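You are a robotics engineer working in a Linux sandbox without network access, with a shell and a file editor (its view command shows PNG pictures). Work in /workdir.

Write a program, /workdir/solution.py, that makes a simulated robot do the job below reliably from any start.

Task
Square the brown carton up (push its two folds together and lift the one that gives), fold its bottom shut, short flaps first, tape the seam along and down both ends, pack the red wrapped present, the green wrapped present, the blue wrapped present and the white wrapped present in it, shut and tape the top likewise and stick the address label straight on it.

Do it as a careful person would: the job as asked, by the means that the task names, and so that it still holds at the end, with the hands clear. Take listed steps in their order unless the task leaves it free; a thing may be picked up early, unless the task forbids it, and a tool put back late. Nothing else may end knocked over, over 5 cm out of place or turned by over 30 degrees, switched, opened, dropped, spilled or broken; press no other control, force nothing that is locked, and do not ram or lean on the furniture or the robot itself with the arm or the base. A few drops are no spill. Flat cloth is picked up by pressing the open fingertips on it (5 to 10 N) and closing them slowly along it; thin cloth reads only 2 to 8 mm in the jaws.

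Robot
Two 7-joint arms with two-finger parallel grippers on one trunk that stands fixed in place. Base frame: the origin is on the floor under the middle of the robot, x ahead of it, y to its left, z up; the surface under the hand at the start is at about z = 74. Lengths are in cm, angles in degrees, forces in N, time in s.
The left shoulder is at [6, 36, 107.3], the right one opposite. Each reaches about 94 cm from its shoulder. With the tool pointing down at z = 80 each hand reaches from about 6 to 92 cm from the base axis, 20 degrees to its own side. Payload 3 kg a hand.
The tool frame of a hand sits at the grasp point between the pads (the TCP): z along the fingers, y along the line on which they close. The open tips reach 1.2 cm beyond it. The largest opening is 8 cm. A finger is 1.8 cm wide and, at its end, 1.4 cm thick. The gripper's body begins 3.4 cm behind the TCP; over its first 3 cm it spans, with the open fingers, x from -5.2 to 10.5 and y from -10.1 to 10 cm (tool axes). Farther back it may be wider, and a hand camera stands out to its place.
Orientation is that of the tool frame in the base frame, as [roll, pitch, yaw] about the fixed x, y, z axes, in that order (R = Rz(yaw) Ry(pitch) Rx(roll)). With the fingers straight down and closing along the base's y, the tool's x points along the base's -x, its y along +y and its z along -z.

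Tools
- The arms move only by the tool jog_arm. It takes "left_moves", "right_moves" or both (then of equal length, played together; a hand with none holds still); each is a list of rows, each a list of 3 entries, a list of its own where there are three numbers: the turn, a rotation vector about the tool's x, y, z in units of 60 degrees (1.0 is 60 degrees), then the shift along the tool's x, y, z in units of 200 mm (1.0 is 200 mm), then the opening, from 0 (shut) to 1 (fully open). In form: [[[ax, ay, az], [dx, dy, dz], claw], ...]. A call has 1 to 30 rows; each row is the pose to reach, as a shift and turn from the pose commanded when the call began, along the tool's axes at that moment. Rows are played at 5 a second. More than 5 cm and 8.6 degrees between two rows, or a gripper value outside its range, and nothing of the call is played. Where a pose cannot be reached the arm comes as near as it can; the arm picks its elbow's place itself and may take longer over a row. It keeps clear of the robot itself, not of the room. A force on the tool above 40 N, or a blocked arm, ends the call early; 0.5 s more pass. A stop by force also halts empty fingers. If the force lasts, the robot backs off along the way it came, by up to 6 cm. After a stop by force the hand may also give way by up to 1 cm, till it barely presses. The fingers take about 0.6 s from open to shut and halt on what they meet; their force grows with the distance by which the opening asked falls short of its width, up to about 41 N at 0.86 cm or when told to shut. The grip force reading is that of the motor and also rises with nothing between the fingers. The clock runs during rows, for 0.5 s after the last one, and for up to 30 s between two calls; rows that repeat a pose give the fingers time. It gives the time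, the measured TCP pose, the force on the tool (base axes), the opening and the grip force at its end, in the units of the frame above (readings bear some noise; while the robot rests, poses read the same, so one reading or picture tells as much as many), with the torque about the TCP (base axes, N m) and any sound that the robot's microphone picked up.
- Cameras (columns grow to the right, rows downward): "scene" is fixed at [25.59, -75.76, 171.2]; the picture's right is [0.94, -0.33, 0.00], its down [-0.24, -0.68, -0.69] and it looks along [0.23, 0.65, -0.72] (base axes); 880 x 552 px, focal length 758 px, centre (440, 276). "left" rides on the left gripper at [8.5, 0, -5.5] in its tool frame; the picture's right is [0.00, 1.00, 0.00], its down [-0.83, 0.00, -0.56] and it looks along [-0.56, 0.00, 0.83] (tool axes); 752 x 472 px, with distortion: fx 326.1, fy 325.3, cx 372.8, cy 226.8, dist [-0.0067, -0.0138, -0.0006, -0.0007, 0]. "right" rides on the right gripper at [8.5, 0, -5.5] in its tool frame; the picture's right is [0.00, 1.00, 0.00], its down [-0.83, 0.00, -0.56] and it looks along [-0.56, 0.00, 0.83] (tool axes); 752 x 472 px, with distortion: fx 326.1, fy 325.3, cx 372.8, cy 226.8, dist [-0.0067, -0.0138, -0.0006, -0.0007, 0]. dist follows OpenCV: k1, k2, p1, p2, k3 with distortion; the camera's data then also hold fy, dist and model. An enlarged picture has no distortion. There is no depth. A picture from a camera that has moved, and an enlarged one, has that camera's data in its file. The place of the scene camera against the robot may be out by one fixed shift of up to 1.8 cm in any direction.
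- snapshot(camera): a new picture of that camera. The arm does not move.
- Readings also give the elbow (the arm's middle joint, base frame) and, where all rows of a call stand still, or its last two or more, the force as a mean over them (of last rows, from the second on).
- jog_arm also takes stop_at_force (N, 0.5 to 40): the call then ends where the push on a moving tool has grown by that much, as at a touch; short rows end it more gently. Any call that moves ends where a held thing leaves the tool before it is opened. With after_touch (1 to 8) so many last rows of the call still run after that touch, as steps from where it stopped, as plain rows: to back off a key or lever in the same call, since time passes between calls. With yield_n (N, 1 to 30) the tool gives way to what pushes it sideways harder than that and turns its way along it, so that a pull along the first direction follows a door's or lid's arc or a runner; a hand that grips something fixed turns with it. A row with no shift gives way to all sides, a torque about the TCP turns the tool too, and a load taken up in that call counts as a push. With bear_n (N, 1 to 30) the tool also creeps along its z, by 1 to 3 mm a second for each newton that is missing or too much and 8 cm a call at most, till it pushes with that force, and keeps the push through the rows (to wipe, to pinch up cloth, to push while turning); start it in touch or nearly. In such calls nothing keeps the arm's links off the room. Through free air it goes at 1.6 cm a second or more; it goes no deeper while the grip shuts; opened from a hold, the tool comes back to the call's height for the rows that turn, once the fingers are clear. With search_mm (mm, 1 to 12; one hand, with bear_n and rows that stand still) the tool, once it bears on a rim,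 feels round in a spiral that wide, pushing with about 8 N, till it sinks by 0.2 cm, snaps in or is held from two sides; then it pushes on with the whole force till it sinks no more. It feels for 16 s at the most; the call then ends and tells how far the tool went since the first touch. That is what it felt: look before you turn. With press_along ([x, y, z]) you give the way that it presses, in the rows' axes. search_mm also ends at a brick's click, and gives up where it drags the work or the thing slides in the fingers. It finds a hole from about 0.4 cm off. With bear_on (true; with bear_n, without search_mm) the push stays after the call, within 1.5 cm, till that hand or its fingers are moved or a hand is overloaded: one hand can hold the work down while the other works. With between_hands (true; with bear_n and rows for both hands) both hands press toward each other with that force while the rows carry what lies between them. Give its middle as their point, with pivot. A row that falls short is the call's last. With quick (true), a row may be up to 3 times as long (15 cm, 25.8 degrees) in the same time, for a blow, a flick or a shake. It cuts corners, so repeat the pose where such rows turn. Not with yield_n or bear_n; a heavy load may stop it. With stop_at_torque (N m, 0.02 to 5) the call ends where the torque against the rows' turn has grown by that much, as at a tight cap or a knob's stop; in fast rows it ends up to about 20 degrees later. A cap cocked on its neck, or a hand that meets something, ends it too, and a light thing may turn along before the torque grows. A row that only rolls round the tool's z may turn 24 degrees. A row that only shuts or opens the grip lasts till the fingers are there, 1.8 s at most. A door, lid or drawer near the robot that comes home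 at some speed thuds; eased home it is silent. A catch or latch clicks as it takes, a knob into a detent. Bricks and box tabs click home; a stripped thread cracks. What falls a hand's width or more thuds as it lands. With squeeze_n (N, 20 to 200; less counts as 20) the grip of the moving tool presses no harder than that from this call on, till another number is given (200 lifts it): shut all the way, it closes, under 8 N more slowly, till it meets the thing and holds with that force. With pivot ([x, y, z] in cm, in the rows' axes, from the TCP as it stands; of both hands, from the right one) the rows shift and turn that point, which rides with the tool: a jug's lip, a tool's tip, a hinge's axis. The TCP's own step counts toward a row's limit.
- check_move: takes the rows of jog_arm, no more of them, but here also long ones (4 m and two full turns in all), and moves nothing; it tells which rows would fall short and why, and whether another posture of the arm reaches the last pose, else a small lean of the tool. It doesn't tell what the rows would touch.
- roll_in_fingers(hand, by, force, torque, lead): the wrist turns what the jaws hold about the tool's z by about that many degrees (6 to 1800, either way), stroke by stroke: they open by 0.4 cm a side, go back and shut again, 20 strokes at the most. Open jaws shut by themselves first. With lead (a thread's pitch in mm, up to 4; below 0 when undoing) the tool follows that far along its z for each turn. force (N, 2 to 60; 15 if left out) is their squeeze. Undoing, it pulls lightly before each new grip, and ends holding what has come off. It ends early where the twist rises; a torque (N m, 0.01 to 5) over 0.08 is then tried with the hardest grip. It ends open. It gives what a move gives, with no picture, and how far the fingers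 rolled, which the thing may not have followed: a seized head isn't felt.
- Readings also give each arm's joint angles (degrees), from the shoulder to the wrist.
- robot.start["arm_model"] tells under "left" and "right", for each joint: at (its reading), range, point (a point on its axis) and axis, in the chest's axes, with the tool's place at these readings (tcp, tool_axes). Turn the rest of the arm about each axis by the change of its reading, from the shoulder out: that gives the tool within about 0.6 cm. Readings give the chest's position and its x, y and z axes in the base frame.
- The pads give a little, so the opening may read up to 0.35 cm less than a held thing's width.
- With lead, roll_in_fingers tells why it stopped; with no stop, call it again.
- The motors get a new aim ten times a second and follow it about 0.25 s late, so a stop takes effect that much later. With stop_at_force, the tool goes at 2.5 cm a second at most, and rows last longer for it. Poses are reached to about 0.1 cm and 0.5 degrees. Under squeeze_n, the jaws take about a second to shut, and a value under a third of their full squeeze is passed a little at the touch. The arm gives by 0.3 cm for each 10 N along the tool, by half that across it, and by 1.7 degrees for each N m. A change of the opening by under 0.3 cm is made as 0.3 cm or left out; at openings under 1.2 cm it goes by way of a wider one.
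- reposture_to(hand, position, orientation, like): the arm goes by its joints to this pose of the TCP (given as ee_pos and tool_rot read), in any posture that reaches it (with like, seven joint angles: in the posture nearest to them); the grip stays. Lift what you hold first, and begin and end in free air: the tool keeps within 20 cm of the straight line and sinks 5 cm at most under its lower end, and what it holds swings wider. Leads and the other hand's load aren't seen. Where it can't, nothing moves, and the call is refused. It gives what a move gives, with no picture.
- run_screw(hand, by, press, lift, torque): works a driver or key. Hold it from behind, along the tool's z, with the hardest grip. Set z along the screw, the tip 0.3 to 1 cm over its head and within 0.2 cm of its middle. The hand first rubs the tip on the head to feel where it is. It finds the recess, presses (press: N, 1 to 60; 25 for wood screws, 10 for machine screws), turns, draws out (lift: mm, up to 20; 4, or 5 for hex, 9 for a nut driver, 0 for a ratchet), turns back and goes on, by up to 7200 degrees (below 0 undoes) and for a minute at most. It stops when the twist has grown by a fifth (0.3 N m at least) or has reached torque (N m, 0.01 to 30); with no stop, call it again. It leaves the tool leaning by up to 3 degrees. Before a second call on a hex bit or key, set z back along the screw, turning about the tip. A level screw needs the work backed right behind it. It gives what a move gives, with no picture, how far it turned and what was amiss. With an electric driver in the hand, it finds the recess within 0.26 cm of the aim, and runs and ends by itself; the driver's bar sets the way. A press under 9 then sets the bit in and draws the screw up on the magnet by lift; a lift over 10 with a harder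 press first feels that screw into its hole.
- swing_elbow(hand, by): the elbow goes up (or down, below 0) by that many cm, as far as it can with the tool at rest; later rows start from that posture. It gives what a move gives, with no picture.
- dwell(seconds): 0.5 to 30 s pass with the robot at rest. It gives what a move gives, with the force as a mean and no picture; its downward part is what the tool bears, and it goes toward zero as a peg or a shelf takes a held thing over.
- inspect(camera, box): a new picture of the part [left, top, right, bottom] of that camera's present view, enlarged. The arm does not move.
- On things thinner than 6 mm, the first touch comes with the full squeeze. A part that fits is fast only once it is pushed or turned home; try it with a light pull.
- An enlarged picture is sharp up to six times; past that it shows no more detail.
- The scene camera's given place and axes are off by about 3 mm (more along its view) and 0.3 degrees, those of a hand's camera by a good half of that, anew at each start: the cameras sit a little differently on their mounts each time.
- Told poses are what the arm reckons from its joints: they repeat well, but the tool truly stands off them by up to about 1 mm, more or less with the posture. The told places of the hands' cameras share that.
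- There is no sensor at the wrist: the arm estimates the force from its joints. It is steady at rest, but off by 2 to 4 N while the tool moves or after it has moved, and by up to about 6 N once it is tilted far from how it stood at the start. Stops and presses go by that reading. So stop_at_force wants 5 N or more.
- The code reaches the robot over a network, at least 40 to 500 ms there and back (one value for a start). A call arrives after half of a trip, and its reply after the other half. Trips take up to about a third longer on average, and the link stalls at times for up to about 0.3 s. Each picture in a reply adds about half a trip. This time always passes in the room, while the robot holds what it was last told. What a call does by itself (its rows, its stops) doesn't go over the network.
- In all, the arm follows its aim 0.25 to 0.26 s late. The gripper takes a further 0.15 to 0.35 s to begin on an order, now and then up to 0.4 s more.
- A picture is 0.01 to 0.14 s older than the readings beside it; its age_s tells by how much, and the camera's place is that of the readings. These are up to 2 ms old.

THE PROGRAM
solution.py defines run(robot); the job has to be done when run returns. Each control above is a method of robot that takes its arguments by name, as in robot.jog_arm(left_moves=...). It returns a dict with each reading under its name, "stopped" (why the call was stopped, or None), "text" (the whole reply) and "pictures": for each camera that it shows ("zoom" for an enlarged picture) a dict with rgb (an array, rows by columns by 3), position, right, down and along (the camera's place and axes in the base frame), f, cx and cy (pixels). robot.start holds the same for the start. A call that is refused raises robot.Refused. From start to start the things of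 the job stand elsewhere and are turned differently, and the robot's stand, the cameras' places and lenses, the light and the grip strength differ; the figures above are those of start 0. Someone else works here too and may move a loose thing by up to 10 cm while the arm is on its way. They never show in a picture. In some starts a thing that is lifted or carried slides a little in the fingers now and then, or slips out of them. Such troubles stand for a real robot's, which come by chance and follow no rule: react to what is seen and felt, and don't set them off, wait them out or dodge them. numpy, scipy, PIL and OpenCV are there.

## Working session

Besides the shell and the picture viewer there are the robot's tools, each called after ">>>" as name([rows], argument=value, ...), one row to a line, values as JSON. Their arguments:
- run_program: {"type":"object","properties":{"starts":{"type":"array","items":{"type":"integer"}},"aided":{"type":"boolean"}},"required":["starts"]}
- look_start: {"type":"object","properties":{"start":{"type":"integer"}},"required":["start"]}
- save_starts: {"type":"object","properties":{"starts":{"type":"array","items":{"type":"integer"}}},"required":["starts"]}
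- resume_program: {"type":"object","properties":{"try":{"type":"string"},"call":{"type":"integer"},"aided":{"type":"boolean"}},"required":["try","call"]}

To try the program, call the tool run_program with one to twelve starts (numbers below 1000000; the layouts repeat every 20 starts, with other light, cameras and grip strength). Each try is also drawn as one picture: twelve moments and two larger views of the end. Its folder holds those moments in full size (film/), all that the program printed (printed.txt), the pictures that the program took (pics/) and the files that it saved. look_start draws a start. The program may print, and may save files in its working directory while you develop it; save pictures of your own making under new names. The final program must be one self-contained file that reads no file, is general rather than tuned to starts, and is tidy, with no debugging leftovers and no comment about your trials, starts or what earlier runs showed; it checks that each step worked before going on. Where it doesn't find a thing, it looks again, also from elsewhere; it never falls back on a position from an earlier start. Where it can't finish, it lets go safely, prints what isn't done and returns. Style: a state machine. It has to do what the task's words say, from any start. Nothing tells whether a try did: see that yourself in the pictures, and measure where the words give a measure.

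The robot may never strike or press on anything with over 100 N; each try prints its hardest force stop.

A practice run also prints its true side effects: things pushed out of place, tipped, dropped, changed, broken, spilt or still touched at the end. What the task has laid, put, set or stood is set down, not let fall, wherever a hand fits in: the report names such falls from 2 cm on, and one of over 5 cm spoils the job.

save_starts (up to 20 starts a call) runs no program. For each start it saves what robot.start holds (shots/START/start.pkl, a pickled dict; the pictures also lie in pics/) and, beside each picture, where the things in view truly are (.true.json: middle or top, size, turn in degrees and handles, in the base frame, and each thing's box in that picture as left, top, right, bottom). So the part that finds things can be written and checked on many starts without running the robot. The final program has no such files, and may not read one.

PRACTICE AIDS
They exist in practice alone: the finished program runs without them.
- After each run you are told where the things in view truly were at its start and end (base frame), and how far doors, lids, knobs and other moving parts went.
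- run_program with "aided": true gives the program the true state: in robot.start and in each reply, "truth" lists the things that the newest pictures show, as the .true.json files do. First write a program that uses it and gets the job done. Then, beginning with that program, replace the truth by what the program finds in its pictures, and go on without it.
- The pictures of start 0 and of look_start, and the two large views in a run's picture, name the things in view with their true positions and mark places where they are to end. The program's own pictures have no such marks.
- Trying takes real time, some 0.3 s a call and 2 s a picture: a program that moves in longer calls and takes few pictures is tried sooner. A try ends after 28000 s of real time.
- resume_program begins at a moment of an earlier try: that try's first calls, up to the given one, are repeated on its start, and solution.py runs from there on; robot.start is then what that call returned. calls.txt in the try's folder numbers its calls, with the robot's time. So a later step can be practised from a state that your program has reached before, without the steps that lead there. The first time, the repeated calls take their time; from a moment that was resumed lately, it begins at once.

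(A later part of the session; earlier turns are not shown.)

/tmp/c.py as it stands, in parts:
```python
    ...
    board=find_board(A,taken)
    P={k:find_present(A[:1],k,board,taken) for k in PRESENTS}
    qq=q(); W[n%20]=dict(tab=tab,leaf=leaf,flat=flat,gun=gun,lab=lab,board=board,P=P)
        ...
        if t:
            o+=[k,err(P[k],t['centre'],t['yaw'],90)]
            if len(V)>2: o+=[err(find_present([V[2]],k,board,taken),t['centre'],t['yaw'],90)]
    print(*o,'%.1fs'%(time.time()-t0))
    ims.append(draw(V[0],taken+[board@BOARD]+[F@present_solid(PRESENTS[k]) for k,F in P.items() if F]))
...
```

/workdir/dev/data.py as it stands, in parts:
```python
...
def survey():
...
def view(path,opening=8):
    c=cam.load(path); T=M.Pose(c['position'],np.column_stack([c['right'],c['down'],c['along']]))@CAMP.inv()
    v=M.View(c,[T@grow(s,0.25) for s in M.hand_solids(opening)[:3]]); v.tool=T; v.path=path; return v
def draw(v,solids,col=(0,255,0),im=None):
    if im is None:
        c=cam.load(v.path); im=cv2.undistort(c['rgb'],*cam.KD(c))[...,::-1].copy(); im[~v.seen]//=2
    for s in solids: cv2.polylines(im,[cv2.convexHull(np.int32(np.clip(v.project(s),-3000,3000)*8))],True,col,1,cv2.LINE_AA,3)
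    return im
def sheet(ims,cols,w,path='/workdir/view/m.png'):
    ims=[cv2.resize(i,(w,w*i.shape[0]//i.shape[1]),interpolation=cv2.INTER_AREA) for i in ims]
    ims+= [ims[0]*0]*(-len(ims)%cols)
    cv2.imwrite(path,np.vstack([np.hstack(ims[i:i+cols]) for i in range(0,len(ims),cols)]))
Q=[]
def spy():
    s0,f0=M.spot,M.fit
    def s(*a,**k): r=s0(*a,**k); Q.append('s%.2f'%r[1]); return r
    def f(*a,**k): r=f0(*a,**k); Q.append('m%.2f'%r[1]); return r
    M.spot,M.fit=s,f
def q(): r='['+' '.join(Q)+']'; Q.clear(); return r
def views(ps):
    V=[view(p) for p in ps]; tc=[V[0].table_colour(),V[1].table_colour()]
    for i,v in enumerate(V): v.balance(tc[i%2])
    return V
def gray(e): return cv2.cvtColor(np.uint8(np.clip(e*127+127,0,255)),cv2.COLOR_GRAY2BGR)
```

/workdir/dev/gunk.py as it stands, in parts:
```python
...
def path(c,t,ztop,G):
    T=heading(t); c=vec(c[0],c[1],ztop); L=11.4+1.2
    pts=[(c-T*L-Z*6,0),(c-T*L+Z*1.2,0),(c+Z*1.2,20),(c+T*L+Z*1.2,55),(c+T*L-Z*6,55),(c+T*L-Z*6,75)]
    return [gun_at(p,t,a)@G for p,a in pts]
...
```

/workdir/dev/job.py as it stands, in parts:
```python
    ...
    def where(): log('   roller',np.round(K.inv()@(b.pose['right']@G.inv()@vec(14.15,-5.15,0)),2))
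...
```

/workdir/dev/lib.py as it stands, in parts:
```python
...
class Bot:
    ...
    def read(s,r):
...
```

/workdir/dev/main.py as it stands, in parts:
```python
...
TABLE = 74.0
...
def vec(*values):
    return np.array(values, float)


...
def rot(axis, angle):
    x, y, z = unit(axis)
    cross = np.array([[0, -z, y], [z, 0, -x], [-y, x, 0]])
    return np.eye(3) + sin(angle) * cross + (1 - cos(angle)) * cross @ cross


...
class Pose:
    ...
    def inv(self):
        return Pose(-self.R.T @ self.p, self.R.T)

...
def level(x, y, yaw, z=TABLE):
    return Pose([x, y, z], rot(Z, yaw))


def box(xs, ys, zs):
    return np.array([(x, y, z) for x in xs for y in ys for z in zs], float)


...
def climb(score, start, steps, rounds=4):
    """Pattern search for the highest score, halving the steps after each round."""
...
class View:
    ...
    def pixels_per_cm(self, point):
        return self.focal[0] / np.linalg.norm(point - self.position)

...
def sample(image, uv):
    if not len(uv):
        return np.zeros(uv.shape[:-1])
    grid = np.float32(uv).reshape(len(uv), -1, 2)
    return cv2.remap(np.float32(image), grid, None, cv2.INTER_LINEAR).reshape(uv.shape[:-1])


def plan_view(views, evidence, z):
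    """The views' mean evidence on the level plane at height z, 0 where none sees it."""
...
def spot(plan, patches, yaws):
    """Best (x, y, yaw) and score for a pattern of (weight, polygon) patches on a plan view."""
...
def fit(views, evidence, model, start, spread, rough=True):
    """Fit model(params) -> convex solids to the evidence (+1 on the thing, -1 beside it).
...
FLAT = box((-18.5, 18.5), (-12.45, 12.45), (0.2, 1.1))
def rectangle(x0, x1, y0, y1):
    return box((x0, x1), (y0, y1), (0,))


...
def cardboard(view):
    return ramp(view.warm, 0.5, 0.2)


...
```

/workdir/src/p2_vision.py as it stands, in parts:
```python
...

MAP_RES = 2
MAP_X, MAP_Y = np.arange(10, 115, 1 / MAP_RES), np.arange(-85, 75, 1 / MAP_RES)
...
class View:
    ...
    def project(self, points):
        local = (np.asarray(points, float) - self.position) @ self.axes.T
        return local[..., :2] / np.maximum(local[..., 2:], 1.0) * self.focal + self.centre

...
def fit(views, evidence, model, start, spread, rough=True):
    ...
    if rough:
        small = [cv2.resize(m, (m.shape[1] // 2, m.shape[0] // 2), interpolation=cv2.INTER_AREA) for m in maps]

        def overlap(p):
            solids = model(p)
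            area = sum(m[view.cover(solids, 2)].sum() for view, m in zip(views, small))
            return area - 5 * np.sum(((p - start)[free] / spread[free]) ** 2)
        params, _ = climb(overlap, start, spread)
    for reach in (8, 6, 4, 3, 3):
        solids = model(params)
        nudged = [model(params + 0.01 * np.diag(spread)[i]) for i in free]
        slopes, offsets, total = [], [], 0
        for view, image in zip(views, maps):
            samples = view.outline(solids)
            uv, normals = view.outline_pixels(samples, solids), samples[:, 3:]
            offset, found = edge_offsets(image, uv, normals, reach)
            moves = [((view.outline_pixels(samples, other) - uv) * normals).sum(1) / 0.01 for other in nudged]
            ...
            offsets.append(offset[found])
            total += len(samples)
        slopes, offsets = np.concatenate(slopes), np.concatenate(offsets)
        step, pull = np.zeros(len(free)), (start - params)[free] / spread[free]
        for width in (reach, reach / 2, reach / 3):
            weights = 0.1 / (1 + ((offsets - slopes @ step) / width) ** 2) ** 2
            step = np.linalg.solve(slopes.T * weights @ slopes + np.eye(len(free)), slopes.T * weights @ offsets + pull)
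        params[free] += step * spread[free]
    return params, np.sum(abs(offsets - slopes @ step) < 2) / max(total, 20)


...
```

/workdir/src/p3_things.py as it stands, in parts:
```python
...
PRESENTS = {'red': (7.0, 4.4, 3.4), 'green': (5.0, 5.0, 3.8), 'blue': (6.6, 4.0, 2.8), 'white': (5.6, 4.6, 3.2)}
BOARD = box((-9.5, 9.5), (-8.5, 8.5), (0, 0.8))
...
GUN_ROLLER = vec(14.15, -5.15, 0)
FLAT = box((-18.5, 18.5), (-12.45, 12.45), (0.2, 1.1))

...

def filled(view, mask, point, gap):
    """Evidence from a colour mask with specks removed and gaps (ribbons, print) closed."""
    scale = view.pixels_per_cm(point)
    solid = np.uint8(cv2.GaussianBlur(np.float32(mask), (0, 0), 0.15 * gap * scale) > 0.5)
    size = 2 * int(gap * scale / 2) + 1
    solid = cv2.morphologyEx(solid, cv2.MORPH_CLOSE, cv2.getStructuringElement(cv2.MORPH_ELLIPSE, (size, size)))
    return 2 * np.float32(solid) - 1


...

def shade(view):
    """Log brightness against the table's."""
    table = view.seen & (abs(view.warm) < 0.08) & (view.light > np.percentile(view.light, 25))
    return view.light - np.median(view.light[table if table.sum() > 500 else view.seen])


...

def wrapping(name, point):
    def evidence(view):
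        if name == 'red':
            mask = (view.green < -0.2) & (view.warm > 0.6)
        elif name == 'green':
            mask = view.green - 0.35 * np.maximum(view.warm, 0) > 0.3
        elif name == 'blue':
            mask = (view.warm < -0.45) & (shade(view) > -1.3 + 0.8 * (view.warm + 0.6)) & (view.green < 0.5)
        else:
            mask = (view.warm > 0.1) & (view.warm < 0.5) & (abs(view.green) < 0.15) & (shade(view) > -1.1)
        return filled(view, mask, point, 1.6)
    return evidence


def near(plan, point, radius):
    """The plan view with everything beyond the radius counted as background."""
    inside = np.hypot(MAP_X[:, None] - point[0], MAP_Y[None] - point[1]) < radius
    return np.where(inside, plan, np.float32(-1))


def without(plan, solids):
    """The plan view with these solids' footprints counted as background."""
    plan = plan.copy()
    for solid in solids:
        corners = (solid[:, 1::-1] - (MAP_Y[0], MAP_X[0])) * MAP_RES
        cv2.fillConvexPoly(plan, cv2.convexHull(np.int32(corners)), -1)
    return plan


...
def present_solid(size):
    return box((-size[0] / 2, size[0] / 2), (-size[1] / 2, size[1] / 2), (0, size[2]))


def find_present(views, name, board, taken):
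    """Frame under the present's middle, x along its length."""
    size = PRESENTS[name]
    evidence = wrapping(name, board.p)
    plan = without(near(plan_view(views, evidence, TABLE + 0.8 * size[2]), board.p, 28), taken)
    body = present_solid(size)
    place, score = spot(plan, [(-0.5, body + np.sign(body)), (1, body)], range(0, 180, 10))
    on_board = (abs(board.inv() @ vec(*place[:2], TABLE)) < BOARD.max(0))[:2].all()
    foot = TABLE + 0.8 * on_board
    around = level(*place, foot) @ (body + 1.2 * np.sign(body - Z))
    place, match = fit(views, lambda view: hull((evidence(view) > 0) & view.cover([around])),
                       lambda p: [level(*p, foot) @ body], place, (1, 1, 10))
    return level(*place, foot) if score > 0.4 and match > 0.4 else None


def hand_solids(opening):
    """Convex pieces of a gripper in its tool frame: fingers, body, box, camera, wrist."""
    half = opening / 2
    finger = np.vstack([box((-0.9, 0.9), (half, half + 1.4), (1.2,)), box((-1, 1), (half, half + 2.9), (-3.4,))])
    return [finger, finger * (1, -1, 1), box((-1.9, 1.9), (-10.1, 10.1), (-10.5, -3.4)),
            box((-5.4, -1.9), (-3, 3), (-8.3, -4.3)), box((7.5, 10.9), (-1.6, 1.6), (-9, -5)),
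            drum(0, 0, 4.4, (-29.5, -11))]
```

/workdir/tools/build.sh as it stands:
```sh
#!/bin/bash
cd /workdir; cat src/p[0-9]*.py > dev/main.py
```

View /workdir/view/m.png

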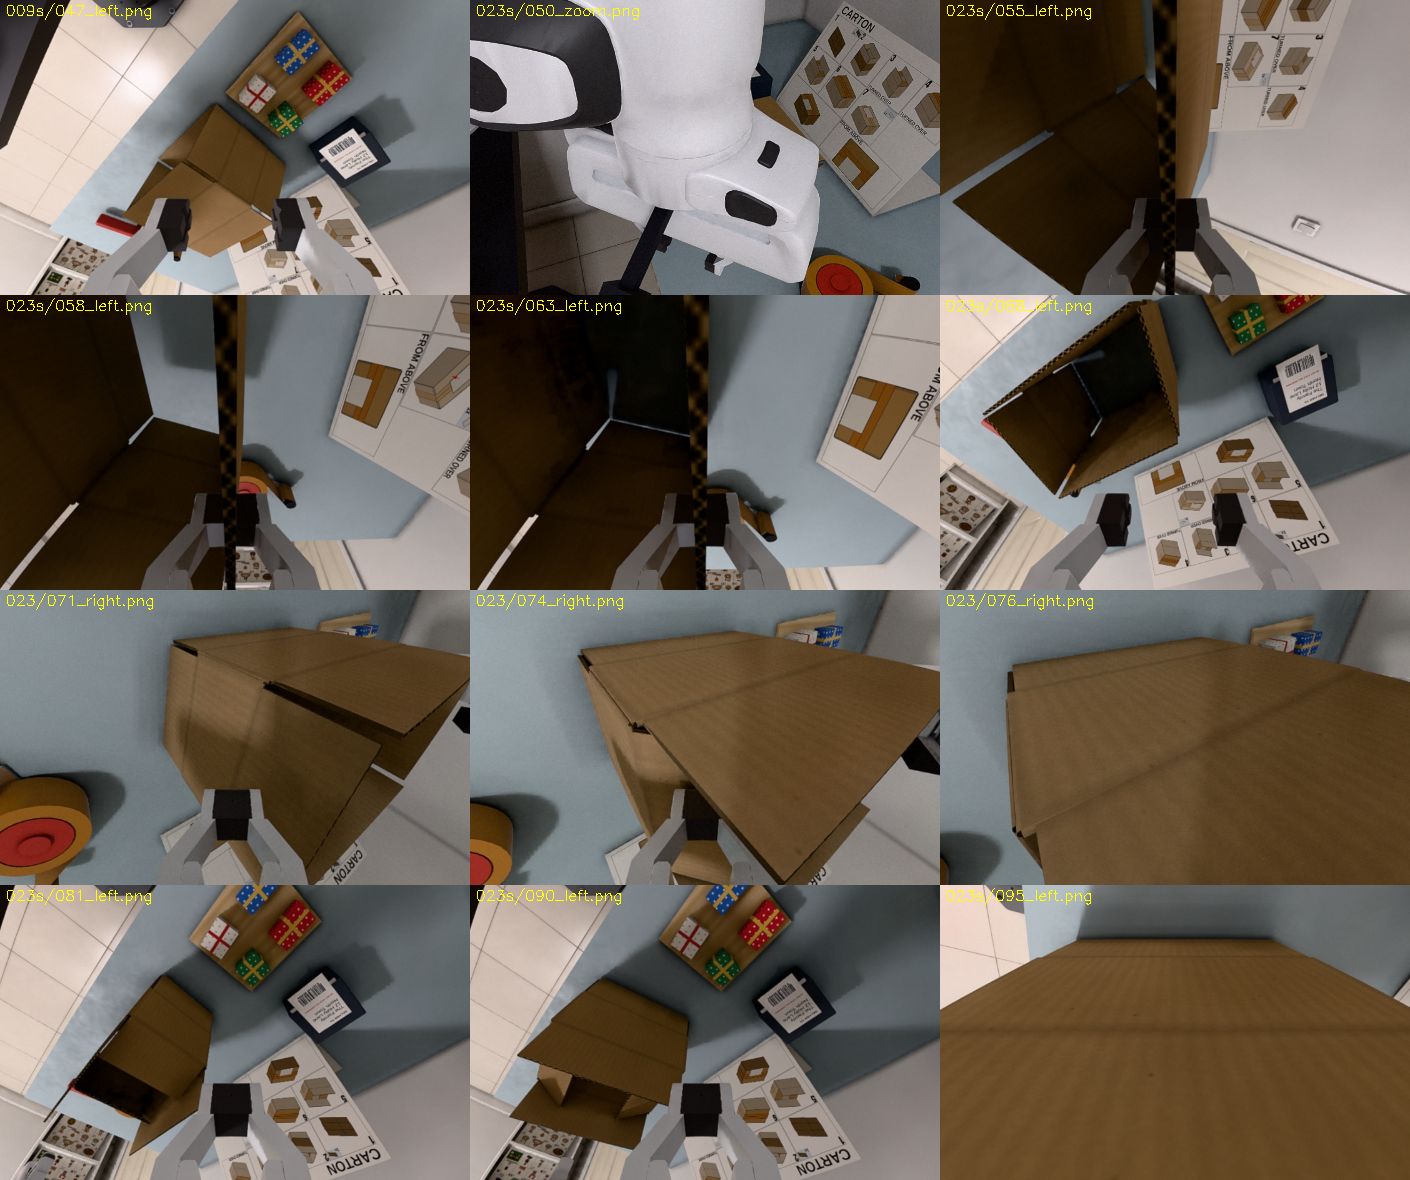

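```bash
cd /workdir; tools/build.sh; cat > /tmp/d.py <<'E'
import sys,time,pickle; sys.path.insert(0,'/workdir/dev')
from data import *; from main import *
S=survey(); ims=[]
for n,ps,T in S:
    V=views(ps[:2])
    pattern = [(-1, rectangle(-21, 21, -15, 15)), (1, FLAT)]
    place, score = spot(plan_view(V, cardboard, TABLE + 1), pattern, range(0, 180, 5))
    mod=lambda p:[level(*p[:3])@box((-p[3],p[3]),(-p[4],p[4]),(0.1,1.0))]
    p,m=fit(V,cardboard,mod,[*place,18.5,12.45],(1,1,3,.5,.5))
    print(n,round(score,2),p.round(2),round(m,2))
    if n in (29,20,22,25): ims+= [draw(V[1],mod(p)),draw(V[1],mod(p),im=gray(cardboard(V[1])))]
sheet(ims,4,470)
E
python3 /tmp/d.py
```

```text
20 0.88 [54.72 -4.38  7.19 18.07 12.64] 0.79
41 0.93 [51.87 -9.68 80.72 18.28 12.51] 0.85
22 0.91 [53.29 -9.27 94.79 18.25 12.41] 0.79
23 0.89 [69.05 -1.38 93.02 18.31 12.49] 0.83
24 0.94 [ 58.96 -18.   104.9   18.4   12.58] 0.76
25 0.92 [ 54.88 -14.25 109.27  18.24  12.54] 0.73
26 0.91 [ 51.17 -16.42 117.75  18.24  12.46] 0.75
27 0.9 [62.29 -9.38 64.11 18.42 12.62] 0.81
28 0.89 [ 48.71 -16.07  65.65  18.36  12.74] 0.56
29 0.88 [ 61.05 -16.16  71.98  18.33  12.28] 0.5
30 0.91 [ 61.25 -13.53  90.13  18.41  12.47] 0.8
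31 0.91 [ 57.29 -15.56  89.1   18.27  12.32] 0.66
32 0.9 [57.09 -7.76 69.25 18.12 12.5 ] 0.81
33 0.91 [ 51.04  -2.03 116.7   18.14  12.71] 0.61
34 0.93 [ 57.74 -12.69 115.63  18.26  12.61] 0.68
35 0.89 [51.66 -8.8  93.89 18.35 12.41] 0.56
36 0.89 [52.32 -7.56 72.6  18.26 12.44] 0.72
37 0.92 [ 46.34 -12.61 100.88  18.22  12.6 ] 0.79
38 0.94 [51.47 -8.65 89.95 18.4  12.58] 0.89
39 0.94 [54.61 -8.53 88.78 18.31 12.52] 0.86
```

View /workdir/view/m.png

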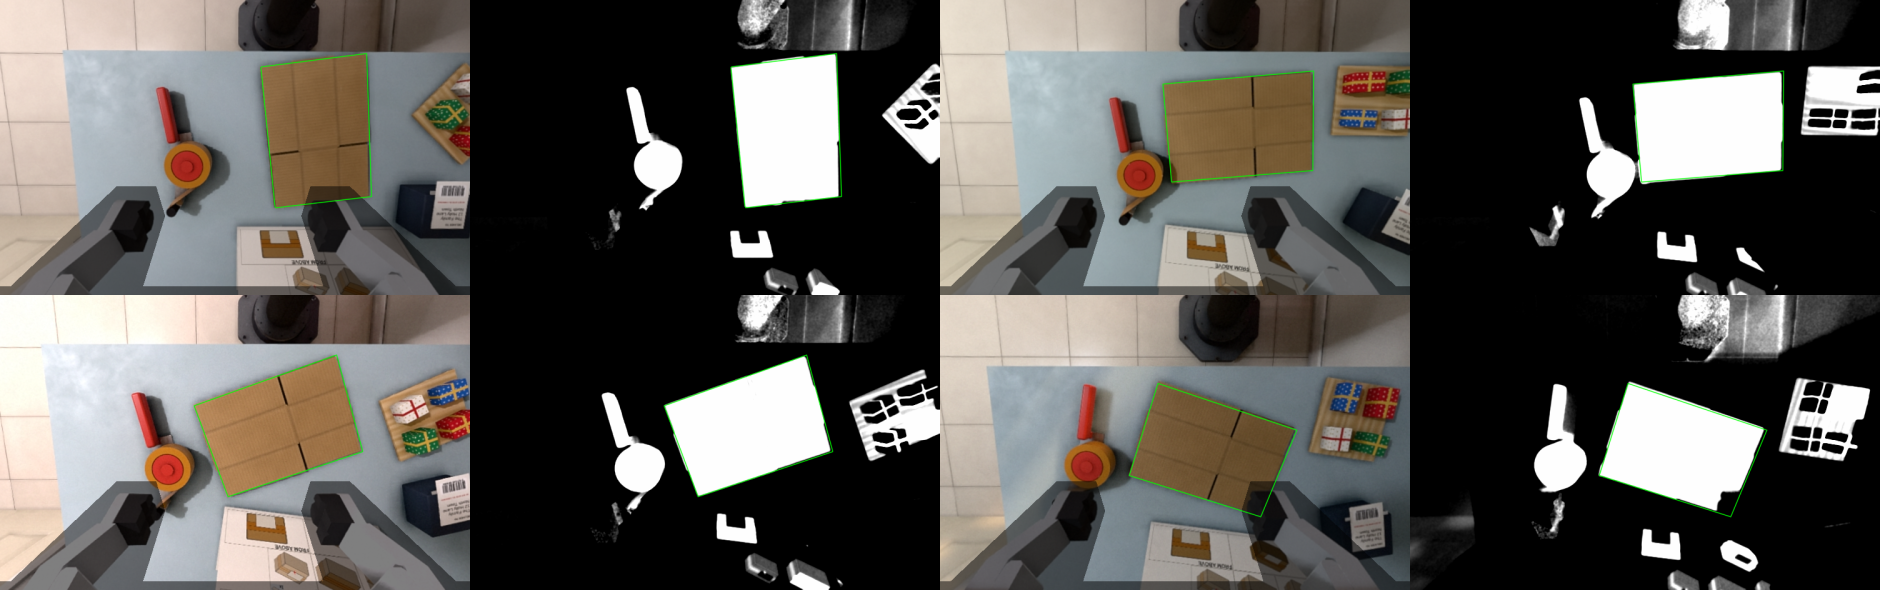

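```bash
cd /workdir; python3 - <<'E'
import re
s=open('src/p2_vision.py').read()
s=s.replace("for reach in (8, 6, 4, 3, 3):","for reach in (8, 6, 4, 4):").replace("slopes @ step) < 2) /","slopes @ step) < 3.5) /")
open('src/p2_vision.py','w').write(s)
s=open('src/p3_things.py').read()
s=s.replace("FLAT = box((-18.5, 18.5), (-12.45, 12.45), (0.2, 1.1))","FLAT = box((-18.3, 18.3), (-12.5, 12.5), (0.1, 1.0))")
open('src/p3_things.py','w').write(s)
E
tools/build.sh; cat > /tmp/e.py <<'E'
import sys,time,pickle; sys.path.insert(0,'/workdir/dev')
from data import *; from main import *
S=survey(); ims=[]
name=sys.argv[1]; s=PRESENTS[name]
for n,ps,T in S[:int(sys.argv[2])]:
    V=views(ps[:3]); t=T.get('wrapped present%.1f'%s[0])
    if not t or len(V)<3: continue
    v=V[2]; F=level(*t['centre'][:2],t['yaw'],74.8); u=v.project(F.p+Z*2).astype(int)
    a=draw(v,[F@present_solid(s)]); b=draw(v,[F@present_solid(s)],im=gray(wrapping(name,F.p)(v)))
    for i in (a,b): ims.append(cv2.getRectSubPix(i,(170,170),(float(u[0]),float(u[1]))))
sheet(ims,8,170)
E
python3 /tmp/e.py white 20
```

```text
(no output)
```

View /workdir/view/m.png

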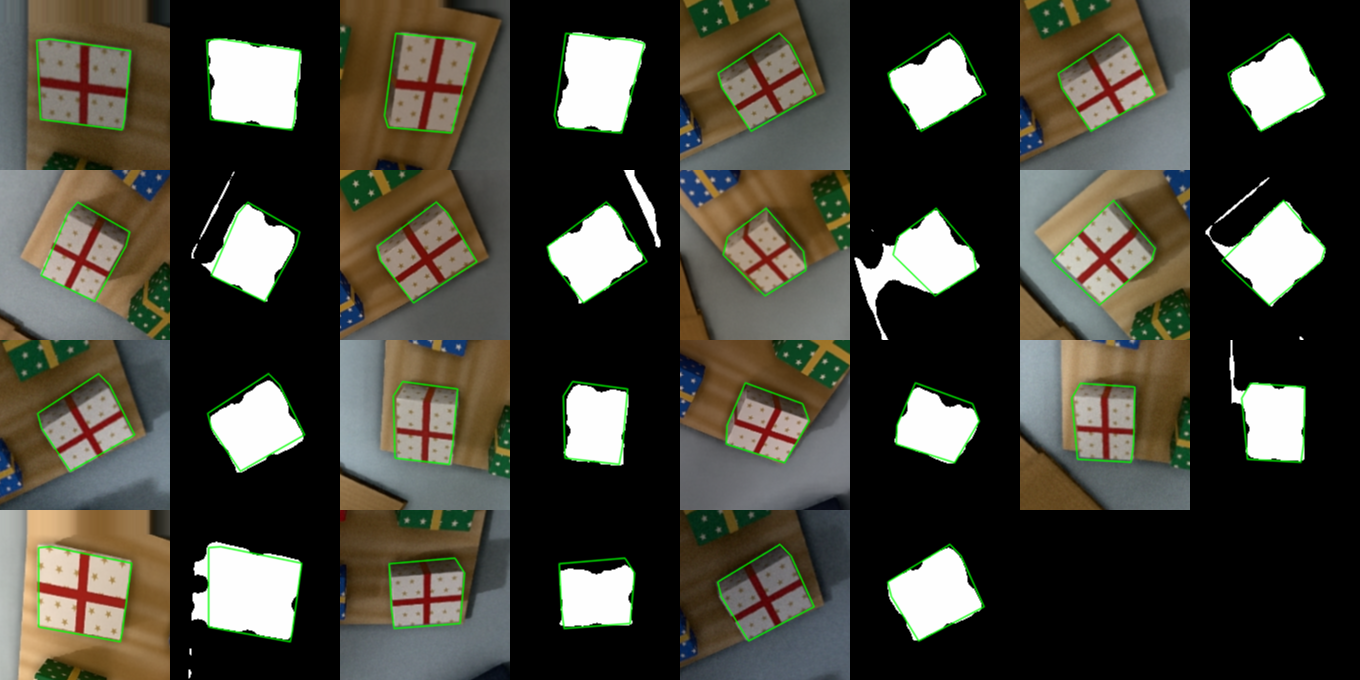

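```bash
cd /workdir; python3 - <<'E'
s=open('src/p3_things.py').read()
a=s.index('def filled'); b=s.index('def shade')
s=s[:a]+'''def filled(view, mask, point):
    """Evidence from a colour mask, with specks and streaks removed and the gaps of ribbons closed."""
    scale = view.pixels_per_cm(point)
    solid = np.uint8(cv2.GaussianBlur(np.float32(mask), (0, 0), 0.15 * scale) > 0.45)
    for operation, width in ((cv2.MORPH_OPEN, 0.7), (cv2.MORPH_CLOSE, 1.6)):
        size = 2 * int(width * scale / 2) + 1
        solid = cv2.morphologyEx(solid, operation, cv2.getStructuringElement(cv2.MORPH_ELLIPSE, (size, size)))
    return 2 * np.float32(solid) - 1


'''+s[b:]
s=s.replace("filled(view, mask, point, 1.6)","filled(view, mask, point)")
s=s.replace("(view.warm > 0.1) & (view.warm < 0.5) & (abs(view.green) < 0.15) & (shade(view) > -1.1)","(view.warm > 0.13) & (view.warm < 0.55) & (abs(view.green) < 0.15) & (shade(view) > -1.5)")
a=s.index("    around = level(*place, foot)"); b=s.index("def hand_solids")
s=s[:a]+'''    place, match = fit(views, evidence, lambda p: [level(*p, foot) @ body], place, (1, 1, 10))
    return level(*place, foot) if score > 0.25 and match > 0.4 else None


'''+s[b:]
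open('src/p3_things.py','w').write(s)
s=open('/tmp/c.py').read()
s=s.replace("print(*o,'%.1fs'%(time.time()-t0))","print(n,*([x for x in o if 'NONE' in str(x)]),*o[max(i for i,x in enumerate(o) if str(x)=='\\n    ')+1:])")
open('/tmp/c.py','w').write(s)
E
tools/build.sh; python3 /tmp/c.py
```

```text
20 red -0.0,0.3,0[] 0.0,0.1,-0[s0.81 m0.97] green -0.1,0.2,-2[] 0.1,0.0,1[s0.80 m0.92] blue 0.2,0.4,4[] 0.1,0.2,-0[s0.68 m0.76] white -0.1,0.2,2[] -0.0,0.1,0[s0.88 m1.00]
41 red 0.0,0.2,-1[] 0.1,0.1,-0[s0.87 m0.95] green -0.0,0.2,1[] -0.0,0.2,-1[s0.76 m0.79] blue -0.0,0.3,0[] 0.5,-0.1,2[s0.79 m0.57] white -0.1,0.2,1[] 0.0,0.2,-0[s0.87 m0.94]
22 red -0.2,-0.2,-0[] -0.0,-0.1,-0[s0.95 m0.74] green 0.0,-0.3,3[] -0.0,-0.1,0[s0.76 m0.84] blue -0.2,-0.1,-4[] -0.1,-0.3,1[s0.83 m0.65] white -0.2,-0.2,1[] 0.1,-0.1,-1[s0.83 m0.92]
23 red 0.1,0.0,-1[] 0.1,-0.1,0[s0.87 m0.90] green -0.0,0.0,-1[] 0.0,-0.0,1[s0.78 m0.89] blue 0.1,0.2,-0[] 0.3,-0.3,-0[s0.81 m0.63] white -0.0,0.2,-2[] 0.6,0.6,-1[s0.83 m0.48]
24 red -0.3,-0.2,-0[] green -0.3,-0.1,-2[] blue -0.1,-0.1,2[] white -0.4,-0.3,-4[]
25 red -0.2,-0.1,0[] -0.1,-0.1,0[s0.80 m0.92] green -0.1,-0.1,-0[] -0.1,-0.2,-2[s0.84 m0.83] blue -0.0,-0.2,-1[] -0.1,-0.0,0[s0.53 m0.84] white -0.2,-0.2,-0[] -0.1,-0.1,2[s0.81 m0.67]
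26 red -0.3,-0.5,1[] -0.3,-0.2,0[s0.86 m0.94] green 0.1,-0.4,-1[] -0.2,-0.1,0[s0.80 m0.93] blue -0.2,-0.4,3[] -0.3,-0.4,2[s0.86 m0.81] white -0.2,-0.4,0[] -0.0,-0.1,-0[s0.87 m0.97]
27 red 0.1,0.2,-0[] green 0.2,0.0,-2[] blue 0.0,0.1,2[] white -0.1,-0.1,-1[]
28 red -0.3,0.2,-0[] -0.2,0.2,-0[s0.64 m0.89] green -0.3,0.2,1[] -0.1,0.2,0[s0.77 m0.83] blue -0.2,0.3,4[] -0.1,-0.3,-1[s0.71 m0.52] white -0.5,0.1,-0[] -0.0,0.1,1[s0.83 m0.88]
29 red 0.3,-0.1,1[] green 0.3,-0.0,-5[] blue 0.5,-0.0,1[] white 1.1,-0.3,0[]
30 NONE[s0.77 m0.33] red -0.2,0.1,-2[] -0.1,0.2,-0[s0.82 m0.96] green 0.1,0.1,1[] 0.0,0.3,-1[s0.82 m0.85] blue -0.1,0.2,1[] -0.1,0.3,0[s0.62 m0.78] white -0.4,0.0,-2[] NONE[s0.77 m0.33]
31 red 0.4,-0.1,-0[] 0.3,-0.1,0[s0.94 m0.91] green 0.5,-0.2,4[] 0.2,-0.1,1[s0.82 m0.87] blue 0.3,-0.1,-4[] 0.3,-0.1,4[s0.83 m0.67] white 0.3,-0.1,-2[] 0.3,-0.1,-1[s0.85 m1.00]
32 red 0.2,-0.1,1[] green 0.1,-0.0,4[] blue 0.1,-0.2,5[] white 0.1,-0.2,1[]
33 red 0.2,-0.1,-0[] 0.3,0.0,-0[s0.83 m0.91] green 0.2,-0.1,-2[] 0.3,-0.1,1[s0.82 m0.80] blue 0.2,-0.1,-3[] 0.2,0.1,0[s0.56 m0.83] white 0.1,-0.1,0[] 0.2,0.0,-0[s0.82 m1.00]
34 red -0.1,0.0,0[] -0.1,0.1,0[s0.80 m0.93] green -0.1,0.1,-5[] -0.1,0.1,0[s0.85 m0.91] blue -0.0,0.1,-1[] 0.1,-0.1,-0[s0.82 m0.55] white -0.0,-0.0,-0[] 0.9,-0.3,-2[s0.81 m0.42]
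35 red -0.2,0.3,-1[] -0.1,0.3,0[s0.80 m0.91] green -0.2,0.4,-5[] 0.0,0.2,2[s0.82 m0.75] blue -0.3,0.5,-3[] -0.2,0.4,-0[s0.54 m0.88] white -0.3,0.2,-7[] -0.0,0.2,0[s0.84 m0.89]
36 red 0.1,0.0,-0[] 0.1,0.0,-1[s0.80 m0.95] green -0.0,-0.1,-1[] 0.0,-0.1,0[s0.80 m0.93] blue -0.0,0.0,-2[] 0.0,0.1,-1[s0.69 m0.81] white -0.1,-0.0,-2[] -0.1,0.0,1[s0.79 m0.70]
37 red -0.4,0.2,1[] -0.2,0.1,0[s0.84 m0.89] green -0.3,0.2,-3[] -0.1,0.1,-0[s0.87 m0.87] blue -0.5,0.2,1[] 0.1,-0.2,-2[s0.81 m0.57] white -0.2,0.1,1[] 0.2,-0.1,1[s0.82 m0.67]
38 red -0.1,-0.2,-0[] -0.2,-0.2,-0[s0.94 m0.96] green -0.0,-0.2,-0[] -0.2,-0.1,0[s0.79 m0.92] blue 0.0,-0.1,-1[] -0.0,-0.4,3[s0.86 m0.73] white -0.1,-0.2,-1[] 0.0,-0.1,14[s0.88 m0.46]
39 red -0.1,-0.3,0[] green 0.0,-0.3,-4[] blue -0.2,-0.1,0[] white -0.2,-0.3,-1[]
```

```bash
cd /workdir; python3 - <<'E'
s=open('src/p3_things.py').read()
a=s.index('def filled'); b=s.index('def shade')
s=s[:a]+s[b:]
a=s.index('def wrapping'); b=s.index('def near')
s=s[:a]+'''def wrapping(view, name):
    """Evidence for a present's paper; its ribbon counts as background."""
    if name == 'red':
        mask = (view.green < -0.2) & (view.warm > 0.6)
    elif name == 'green':
        mask = view.green - 0.35 * np.maximum(view.warm, 0) > 0.3
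    elif name == 'blue':
        mask = (view.warm < -0.45) & (shade(view) > -1.3 + 0.8 * (view.warm + 0.6)) & (view.green < 0.5)
    else:
        mask = (view.warm > 0.1) & (view.warm < 0.6) & (abs(view.green) < 0.15) & (shade(view) > -1.1)
    return 2 * cv2.GaussianBlur(np.float32(mask), (0, 0), 1) - 1


'''+s[b:]
a=s.index("def find_present"); b=s.index("def hand_solids")
s=s[:a]+'''def ribbon_contrast(view, paper, top, size):
    """How well a ribbon cross lies on the paper in the frame of a present's top face, 1 at best."""
    contrast = 0
    for length, turn in ((size[0], np.eye(3)), (size[1], rot(Z, 90))):
        along = np.linspace(0.8, length / 2 - 0.3, 12)
        for sign, across in ((-1, (-0.2, 0, 0.2)), (1, (-0.9, -0.7, -0.5, 0.5, 0.7, 0.9))):
            points = top @ (box(np.r_[-along, along], across, (0,)) @ turn.T)
            contrast += sign * sample(paper, view.project(points)).mean() / 4
    return contrast


def find_present(view, name, board, taken):
    """Frame under the present's middle, x along its length."""
    size, paper = PRESENTS[name], np.where(view.seen, wrapping(view, name), np.float32(-1))
    body = present_solid(size)
    plan = without(plan_view([view], lambda _: paper, TABLE + 0.4 + size[2]), taken)
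    for _ in range(4):
        place, score = spot(plan, [(-0.5, body + np.sign(body)), (1, body)], range(0, 180, 10))
        on_board = (abs(board.inv() @ vec(*place[:2], TABLE)) < BOARD.max(0))[:2].all()
        foot = TABLE + 0.8 * on_board

        def contrast(p):
            return ribbon_contrast(view, paper, level(*p, foot + size[2]), size)
        nearby = place + box(np.arange(-0.9, 1, 0.3), np.arange(-0.9, 1, 0.3), (-12, 0, 12))
        place, match = climb(contrast, max(nearby, key=contrast), (0.2, 0.2, 4))
        if match > 0.45:
            return level(*place, foot)
        plan = without(plan, [level(*place) @ body])
    return None


'''+s[b:]
a=s.index("def near"); b=s.index("def without")
s=s[:a]+s[b:]
open('src/p3_things.py','w').write(s)
s=open('/tmp/c.py').read()
s=s.replace("find_present(A[:1],","find_present(A[0],").replace("find_present([V[2]],","find_present(V[2],").replace("t['yaw'],90)","t['yaw'],90 if k=='green' else 180)")
open('/tmp/c.py','w').write(s)
s=open('dev/data.py').read()
s=s.replace("    M.spot,M.fit=s,f","    c0=M.climb\n    def c(*a,**k): r=c0(*a,**k); Q.append('c%.2f'%r[1]) if abs(r[1])<3 else 0; return r\n    M.spot,M.fit,M.climb=s,f,c")
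open('dev/data.py','w').write(s)
E
tools/build.sh; time python3 /tmp/c.py | sed 's/\[\]//g'
```

```text
20 NONE[s0.71 c0.01 s0.71 c0.01 s0.64 c0.01 s0.62 c0.00] red 0.0,0.2,0 0.0,0.1,0[s0.46 c0.91] green 0.0,0.1,0 -0.0,0.1,0[s0.40 c0.85] blue 0.0,0.2,0 0.0,0.2,0[s0.33 c0.84] white 0.0,0.2,0 NONE[s0.71 c0.01 s0.71 c0.01 s0.64 c0.01 s0.62 c0.00]
41 NONE[s0.67 c0.02 s0.71 c0.01 s0.63 c0.01 s0.61 c0.01] red -0.0,0.1,0 0.0,0.1,0[s0.50 c0.91] green -0.1,0.2,0 -0.0,0.2,0[s0.34 c0.89] blue 0.0,0.2,0 0.1,0.2,-0[s0.28 c0.81] white -0.1,0.1,0 NONE[s0.67 c0.02 s0.71 c0.01 s0.63 c0.01 s0.61 c0.01]
22 NONE[s0.77 c0.01 s0.70 c0.09 s0.75 c0.01 s0.63 c0.11] red -0.1,-0.2,-0 -0.0,0.1,-0[s0.72 c0.00 s0.48 c0.94] green -0.0,-0.3,-0 0.1,-0.1,-0[s0.32 c0.89] blue -0.2,-0.1,0 -0.2,0.1,-0[s0.35 c0.83] white -0.1,-0.2,-0 NONE[s0.77 c0.01 s0.70 c0.09 s0.75 c0.01 s0.63 c0.11]
23 red 0.0,0.0,0 0.1,0.1,0[s0.51 c0.94] green -0.1,-0.0,-0 0.0,-0.0,0[s0.35 c0.89] blue -0.0,0.1,0 0.1,0.1,-0[s0.31 c0.80] white -0.1,0.0,-1 -0.0,0.0,-90[s0.77 c0.01 s0.80 c0.01 s0.70 c0.02 s0.56 c0.88]
24 red -0.2,-0.2,0 green -0.3,-0.2,0 blue -0.3,-0.1,0 white -0.3,-0.2,0
25 NONE[s0.65 c0.01 s0.65 c0.00 s0.62 c0.01 s0.61 c0.02] red -0.1,-0.2,0 -0.1,-0.1,0[s0.50 c0.94] green -0.2,-0.2,0 -0.2,-0.1,0[s0.42 c0.84] blue -0.1,-0.2,0 -0.0,-0.1,-1[s0.23 c0.85] white -0.2,-0.2,0 NONE[s0.65 c0.01 s0.65 c0.00 s0.62 c0.01 s0.61 c0.02]
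26 NONE[s0.70 c0.11 s0.70 c0.04 s0.70 c0.01 s0.62 c0.01] red -0.2,-0.4,0 -0.3,-0.1,0[s0.64 c0.07 s0.47 c0.94] green -0.1,-0.3,0 -0.2,-0.1,0[s0.32 c0.89] blue -0.2,-0.4,0 -0.3,-0.1,0[s0.36 c0.82] white -0.1,-0.4,0 NONE[s0.70 c0.11 s0.70 c0.04 s0.70 c0.01 s0.62 c0.01]
27 red -0.0,-0.0,0 green 0.0,-0.0,0 blue -0.1,-0.0,-0 white -0.0,-0.1,0
28 red -0.3,0.2,0 -0.2,0.2,0[s0.33 c0.89] green -0.3,0.1,0 -0.2,0.2,0[s0.41 c0.84] blue -0.3,0.1,0 -0.1,0.2,0[s0.25 c0.83] white -0.3,0.2,0 -0.2,0.3,0[s0.63 c0.01 s0.63 c0.00 s0.56 c0.00 s0.47 c0.88]
29 red 0.3,-0.1,0 green 0.2,-0.1,0 blue 0.3,-0.1,0 white 0.2,-0.1,1
30 NONE[s0.62 c0.01 s0.58 c0.08 s0.56 c0.08 s0.54 c0.11] red -0.2,0.1,0 -0.1,0.2,-0[s0.46 c0.94] green -0.2,0.1,0 -0.1,0.2,-0[s0.45 c0.84] blue -0.2,0.1,-0 -0.1,0.2,-0[s0.25 c0.87] white -0.1,0.2,-0 NONE[s0.62 c0.01 s0.58 c0.08 s0.56 c0.08 s0.54 c0.11]
31 NONE[s0.62 c0.00 s0.72 c0.02 s0.62 c0.02 s0.60 c0.01] red 0.4,-0.1,0 0.3,0.0,0[s0.52 c0.94] green 0.3,-0.1,0 0.2,-0.1,0[s0.33 c0.89] blue 0.3,-0.1,0 0.2,-0.0,0[s0.37 c0.80] white 0.2,-0.1,-0 NONE[s0.62 c0.00 s0.72 c0.02 s0.62 c0.02 s0.60 c0.01]
32 red 0.1,-0.2,0 green 0.1,-0.1,0 blue 0.0,-0.2,0 white 0.1,-0.2,0
33 NONE[s0.71 c0.01 s0.67 c0.01 s0.64 c0.01 s0.62 c0.08] red 0.2,-0.1,0 0.2,0.0,0[s0.49 c0.95] green 0.2,-0.1,0 0.2,-0.0,0[s0.42 c0.83] blue 0.2,-0.2,0 0.2,-0.0,0[s0.21 c0.86] white 0.2,-0.1,-90 NONE[s0.71 c0.01 s0.67 c0.01 s0.64 c0.01 s0.62 c0.08]
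34 red -0.0,0.0,0 -0.1,0.0,0[s0.47 c0.96] green -0.1,0.0,0 -0.1,0.1,0[s0.47 c0.88] blue 0.0,0.0,0 -0.0,0.1,0[s0.37 c0.84] white -0.0,-0.0,0 -0.1,0.0,0[s0.67 c0.01 s0.59 c0.01 s0.52 c0.91]
35 NONE red -0.2,0.3,0 -0.1,0.3,0[s0.47 c0.95] green -0.1,0.2,0 -0.1,0.2,0[s0.43 c0.83] blue -0.2,0.2,0 -0.1,0.3,0[s0.21 c0.85] white NONE -0.1,0.2,0[s0.61 c0.00 s0.64 c0.01 s0.51 c0.89]
36 NONE NONE[s0.77 c0.00 s0.71 c0.00 s0.68 c0.07 s0.71 c0.00] red 0.0,-0.1,-0 0.0,0.0,-0[s0.47 c0.92] green -0.0,-0.1,-0 -0.1,-0.1,-0[s0.42 c0.86] blue -0.0,-0.1,-0 -0.1,0.1,-0[s0.33 c0.86] white NONE NONE[s0.77 c0.00 s0.71 c0.00 s0.68 c0.07 s0.71 c0.00]
37 red -0.3,0.1,0 -0.2,0.1,0[s0.52 c0.95] green -0.2,0.1,0 -0.1,0.1,0[s0.46 c0.89] blue -0.3,0.0,0 -0.2,0.1,0[s0.34 c0.82] white -0.3,0.0,0 -0.2,0.0,0[s0.64 c0.01 s0.69 c0.00 s0.55 c0.00 s0.52 c0.91]
38 NONE[s0.65 c0.01 s0.61 c0.01 s0.60 c0.02 s0.59 c0.01] red -0.0,-0.2,0 -0.1,-0.2,0[s0.62 c0.94] green -0.1,-0.2,0 -0.2,-0.1,0[s0.34 c0.89] blue 0.0,-0.2,0 -0.1,-0.2,0[s0.37 c0.81] white -0.0,-0.2,0 NONE[s0.65 c0.01 s0.61 c0.01 s0.60 c0.02 s0.59 c0.01]
39 red -0.1,-0.3,0 green -0.0,-0.4,0 blue -0.1,-0.3,0 white -0.2,-0.4,0
real	0m46.820s
user	0m46.552s
sys	0m0.585s
```

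```bash
cd /workdir; python3 - <<'E'
s=open('src/p2_vision.py').read()
s=s.replace("MAP_RES = 2","MAP_RES = 3")
open('src/p2_vision.py','w').write(s)
s=open('src/p3_things.py').read()
a=s.index("def find_present"); b=s.index("def hand_solids")
s=s[:a]+'''def find_present(view, name, board, taken):
    """Frame under the present's middle, x along its length."""
    size, paper = PRESENTS[name], np.where(view.seen, wrapping(view, name), np.float32(-1))
    body = present_solid(size)
    pattern = [(1, body), (-1.5, body * (1, 0.05, 1)), (-1.5, body * (0.05, 1, 1))]
    ends = box((0.25 - size[0] / 2, size[0] / 2 - 0.25), (-1.6, -1.3, -1, 1, 1.3, 1.6), (size[2],))
    for foot in (TABLE + BOARD[-1, 2], TABLE):
        def contrast(p):
            return ribbon_contrast(view, paper, level(*p, foot + size[2]), size)
        plan = without(plan_view([view], lambda _: paper, foot + size[2]), taken)
        for _ in range(3):
            place, _ = spot(plan, pattern, range(0, 180, 10))
            nearby = place + box(np.arange(-0.9, 1, 0.3), np.arange(-0.9, 1, 0.3), (-12, 0, 12))
            place, match = climb(contrast, max(nearby, key=contrast), (0.2, 0.2, 4))
            on_board = (abs(board.inv() @ vec(*place[:2], TABLE)) < BOARD[-1])[:2].all()
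            if match > 0.45 and on_board == (foot > TABLE):
                frames = [level(place[0], place[1], place[2] + turn, foot) for turn in (0, 90)]
                return max(frames, key=lambda frame: sample(paper, view.project(frame @ ends)).mean())
            plan = without(plan, [level(*place) @ body])
    return None


'''+s[b:]
open('src/p3_things.py','w').write(s)
E
tools/build.sh; time python3 /tmp/c.py | sed 's/\[\]//g' | sed -E 's/ red .* blue / blue /'
```

```text
20 blue 0.0,0.2,0 0.0,0.2,0[s0.55 c0.84] white 0.0,0.2,0 0.0,0.1,0[s0.71 c0.96]
41 blue 0.0,0.2,0 0.1,0.2,-0[s0.59 c0.81] white -0.1,0.1,0 0.0,0.1,0[s0.70 c0.94]
22 blue -0.2,-0.1,0 -0.2,0.1,-0[s0.41 c0.83] white -0.1,-0.2,-0 -0.1,-0.1,-0[s0.68 c0.92]
23 blue -0.0,0.1,0 0.1,0.1,0[s0.41 c0.80] white -0.1,0.1,-1 -0.0,0.1,0[s0.70 c0.92]
24 blue -0.3,-0.1,0 white -0.3,-0.2,0
25 blue -0.1,-0.2,-0 -0.0,-0.1,-0[s0.44 c0.85] white -0.1,-0.2,0 -0.1,-0.1,0[s0.79 c0.92]
26 blue -0.2,-0.4,0 -0.3,-0.1,0[s0.47 c0.82] white -0.1,-0.4,0 -0.2,-0.1,0[s0.76 c0.92]
27 blue -0.1,-0.0,0 white -0.0,-0.1,0
28 blue -0.3,0.2,0 -0.2,0.2,0[s0.31 c0.83] white -0.3,0.2,0 -0.2,0.3,0[s0.81 c0.88]
29 blue 0.3,-0.1,0 white 0.3,-0.1,1
30 blue -0.2,0.1,-0 -0.1,0.2,-0[s0.41 c0.87] white -0.1,0.1,-0 -0.0,0.3,-0[s0.81 c0.93]
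31 blue 0.3,-0.1,0 0.3,-0.0,0[s0.42 c0.80] white 0.2,-0.2,0 0.2,-0.1,0[s0.72 c0.92]
32 blue 0.0,-0.2,1 white 0.1,-0.2,1
33 blue 0.2,-0.2,0 0.3,-0.0,0[s0.49 c0.86] white 0.2,-0.0,0 0.2,0.1,0[s0.74 c0.90]
34 blue 0.0,0.0,0 -0.0,0.1,0[s0.54 c0.84] white -0.0,-0.0,0 -0.1,0.0,0[s0.79 c0.91]
35 blue -0.2,0.2,0 -0.1,0.3,-0[s0.55 c0.85] white -0.1,0.2,0 -0.0,0.2,0[s0.71 c0.89]
36 blue -0.0,-0.1,-0 -0.0,0.1,-0[s0.62 c0.86] white -0.1,-0.0,-0 -0.1,0.1,-0[s0.79 c0.96]
37 blue -0.3,0.0,0 -0.2,0.0,0[s0.51 c0.82] white -0.3,0.0,0 -0.2,0.0,0[s0.74 c0.91]
38 blue 0.0,-0.2,0 -0.1,-0.3,0[s0.50 c0.81] white -0.0,-0.2,0 -0.1,-0.1,0[s0.75 c0.93]
39 blue -0.1,-0.3,0 white -0.2,-0.4,0
real	0m59.984s
user	0m59.036s
sys	0m0.823s
```

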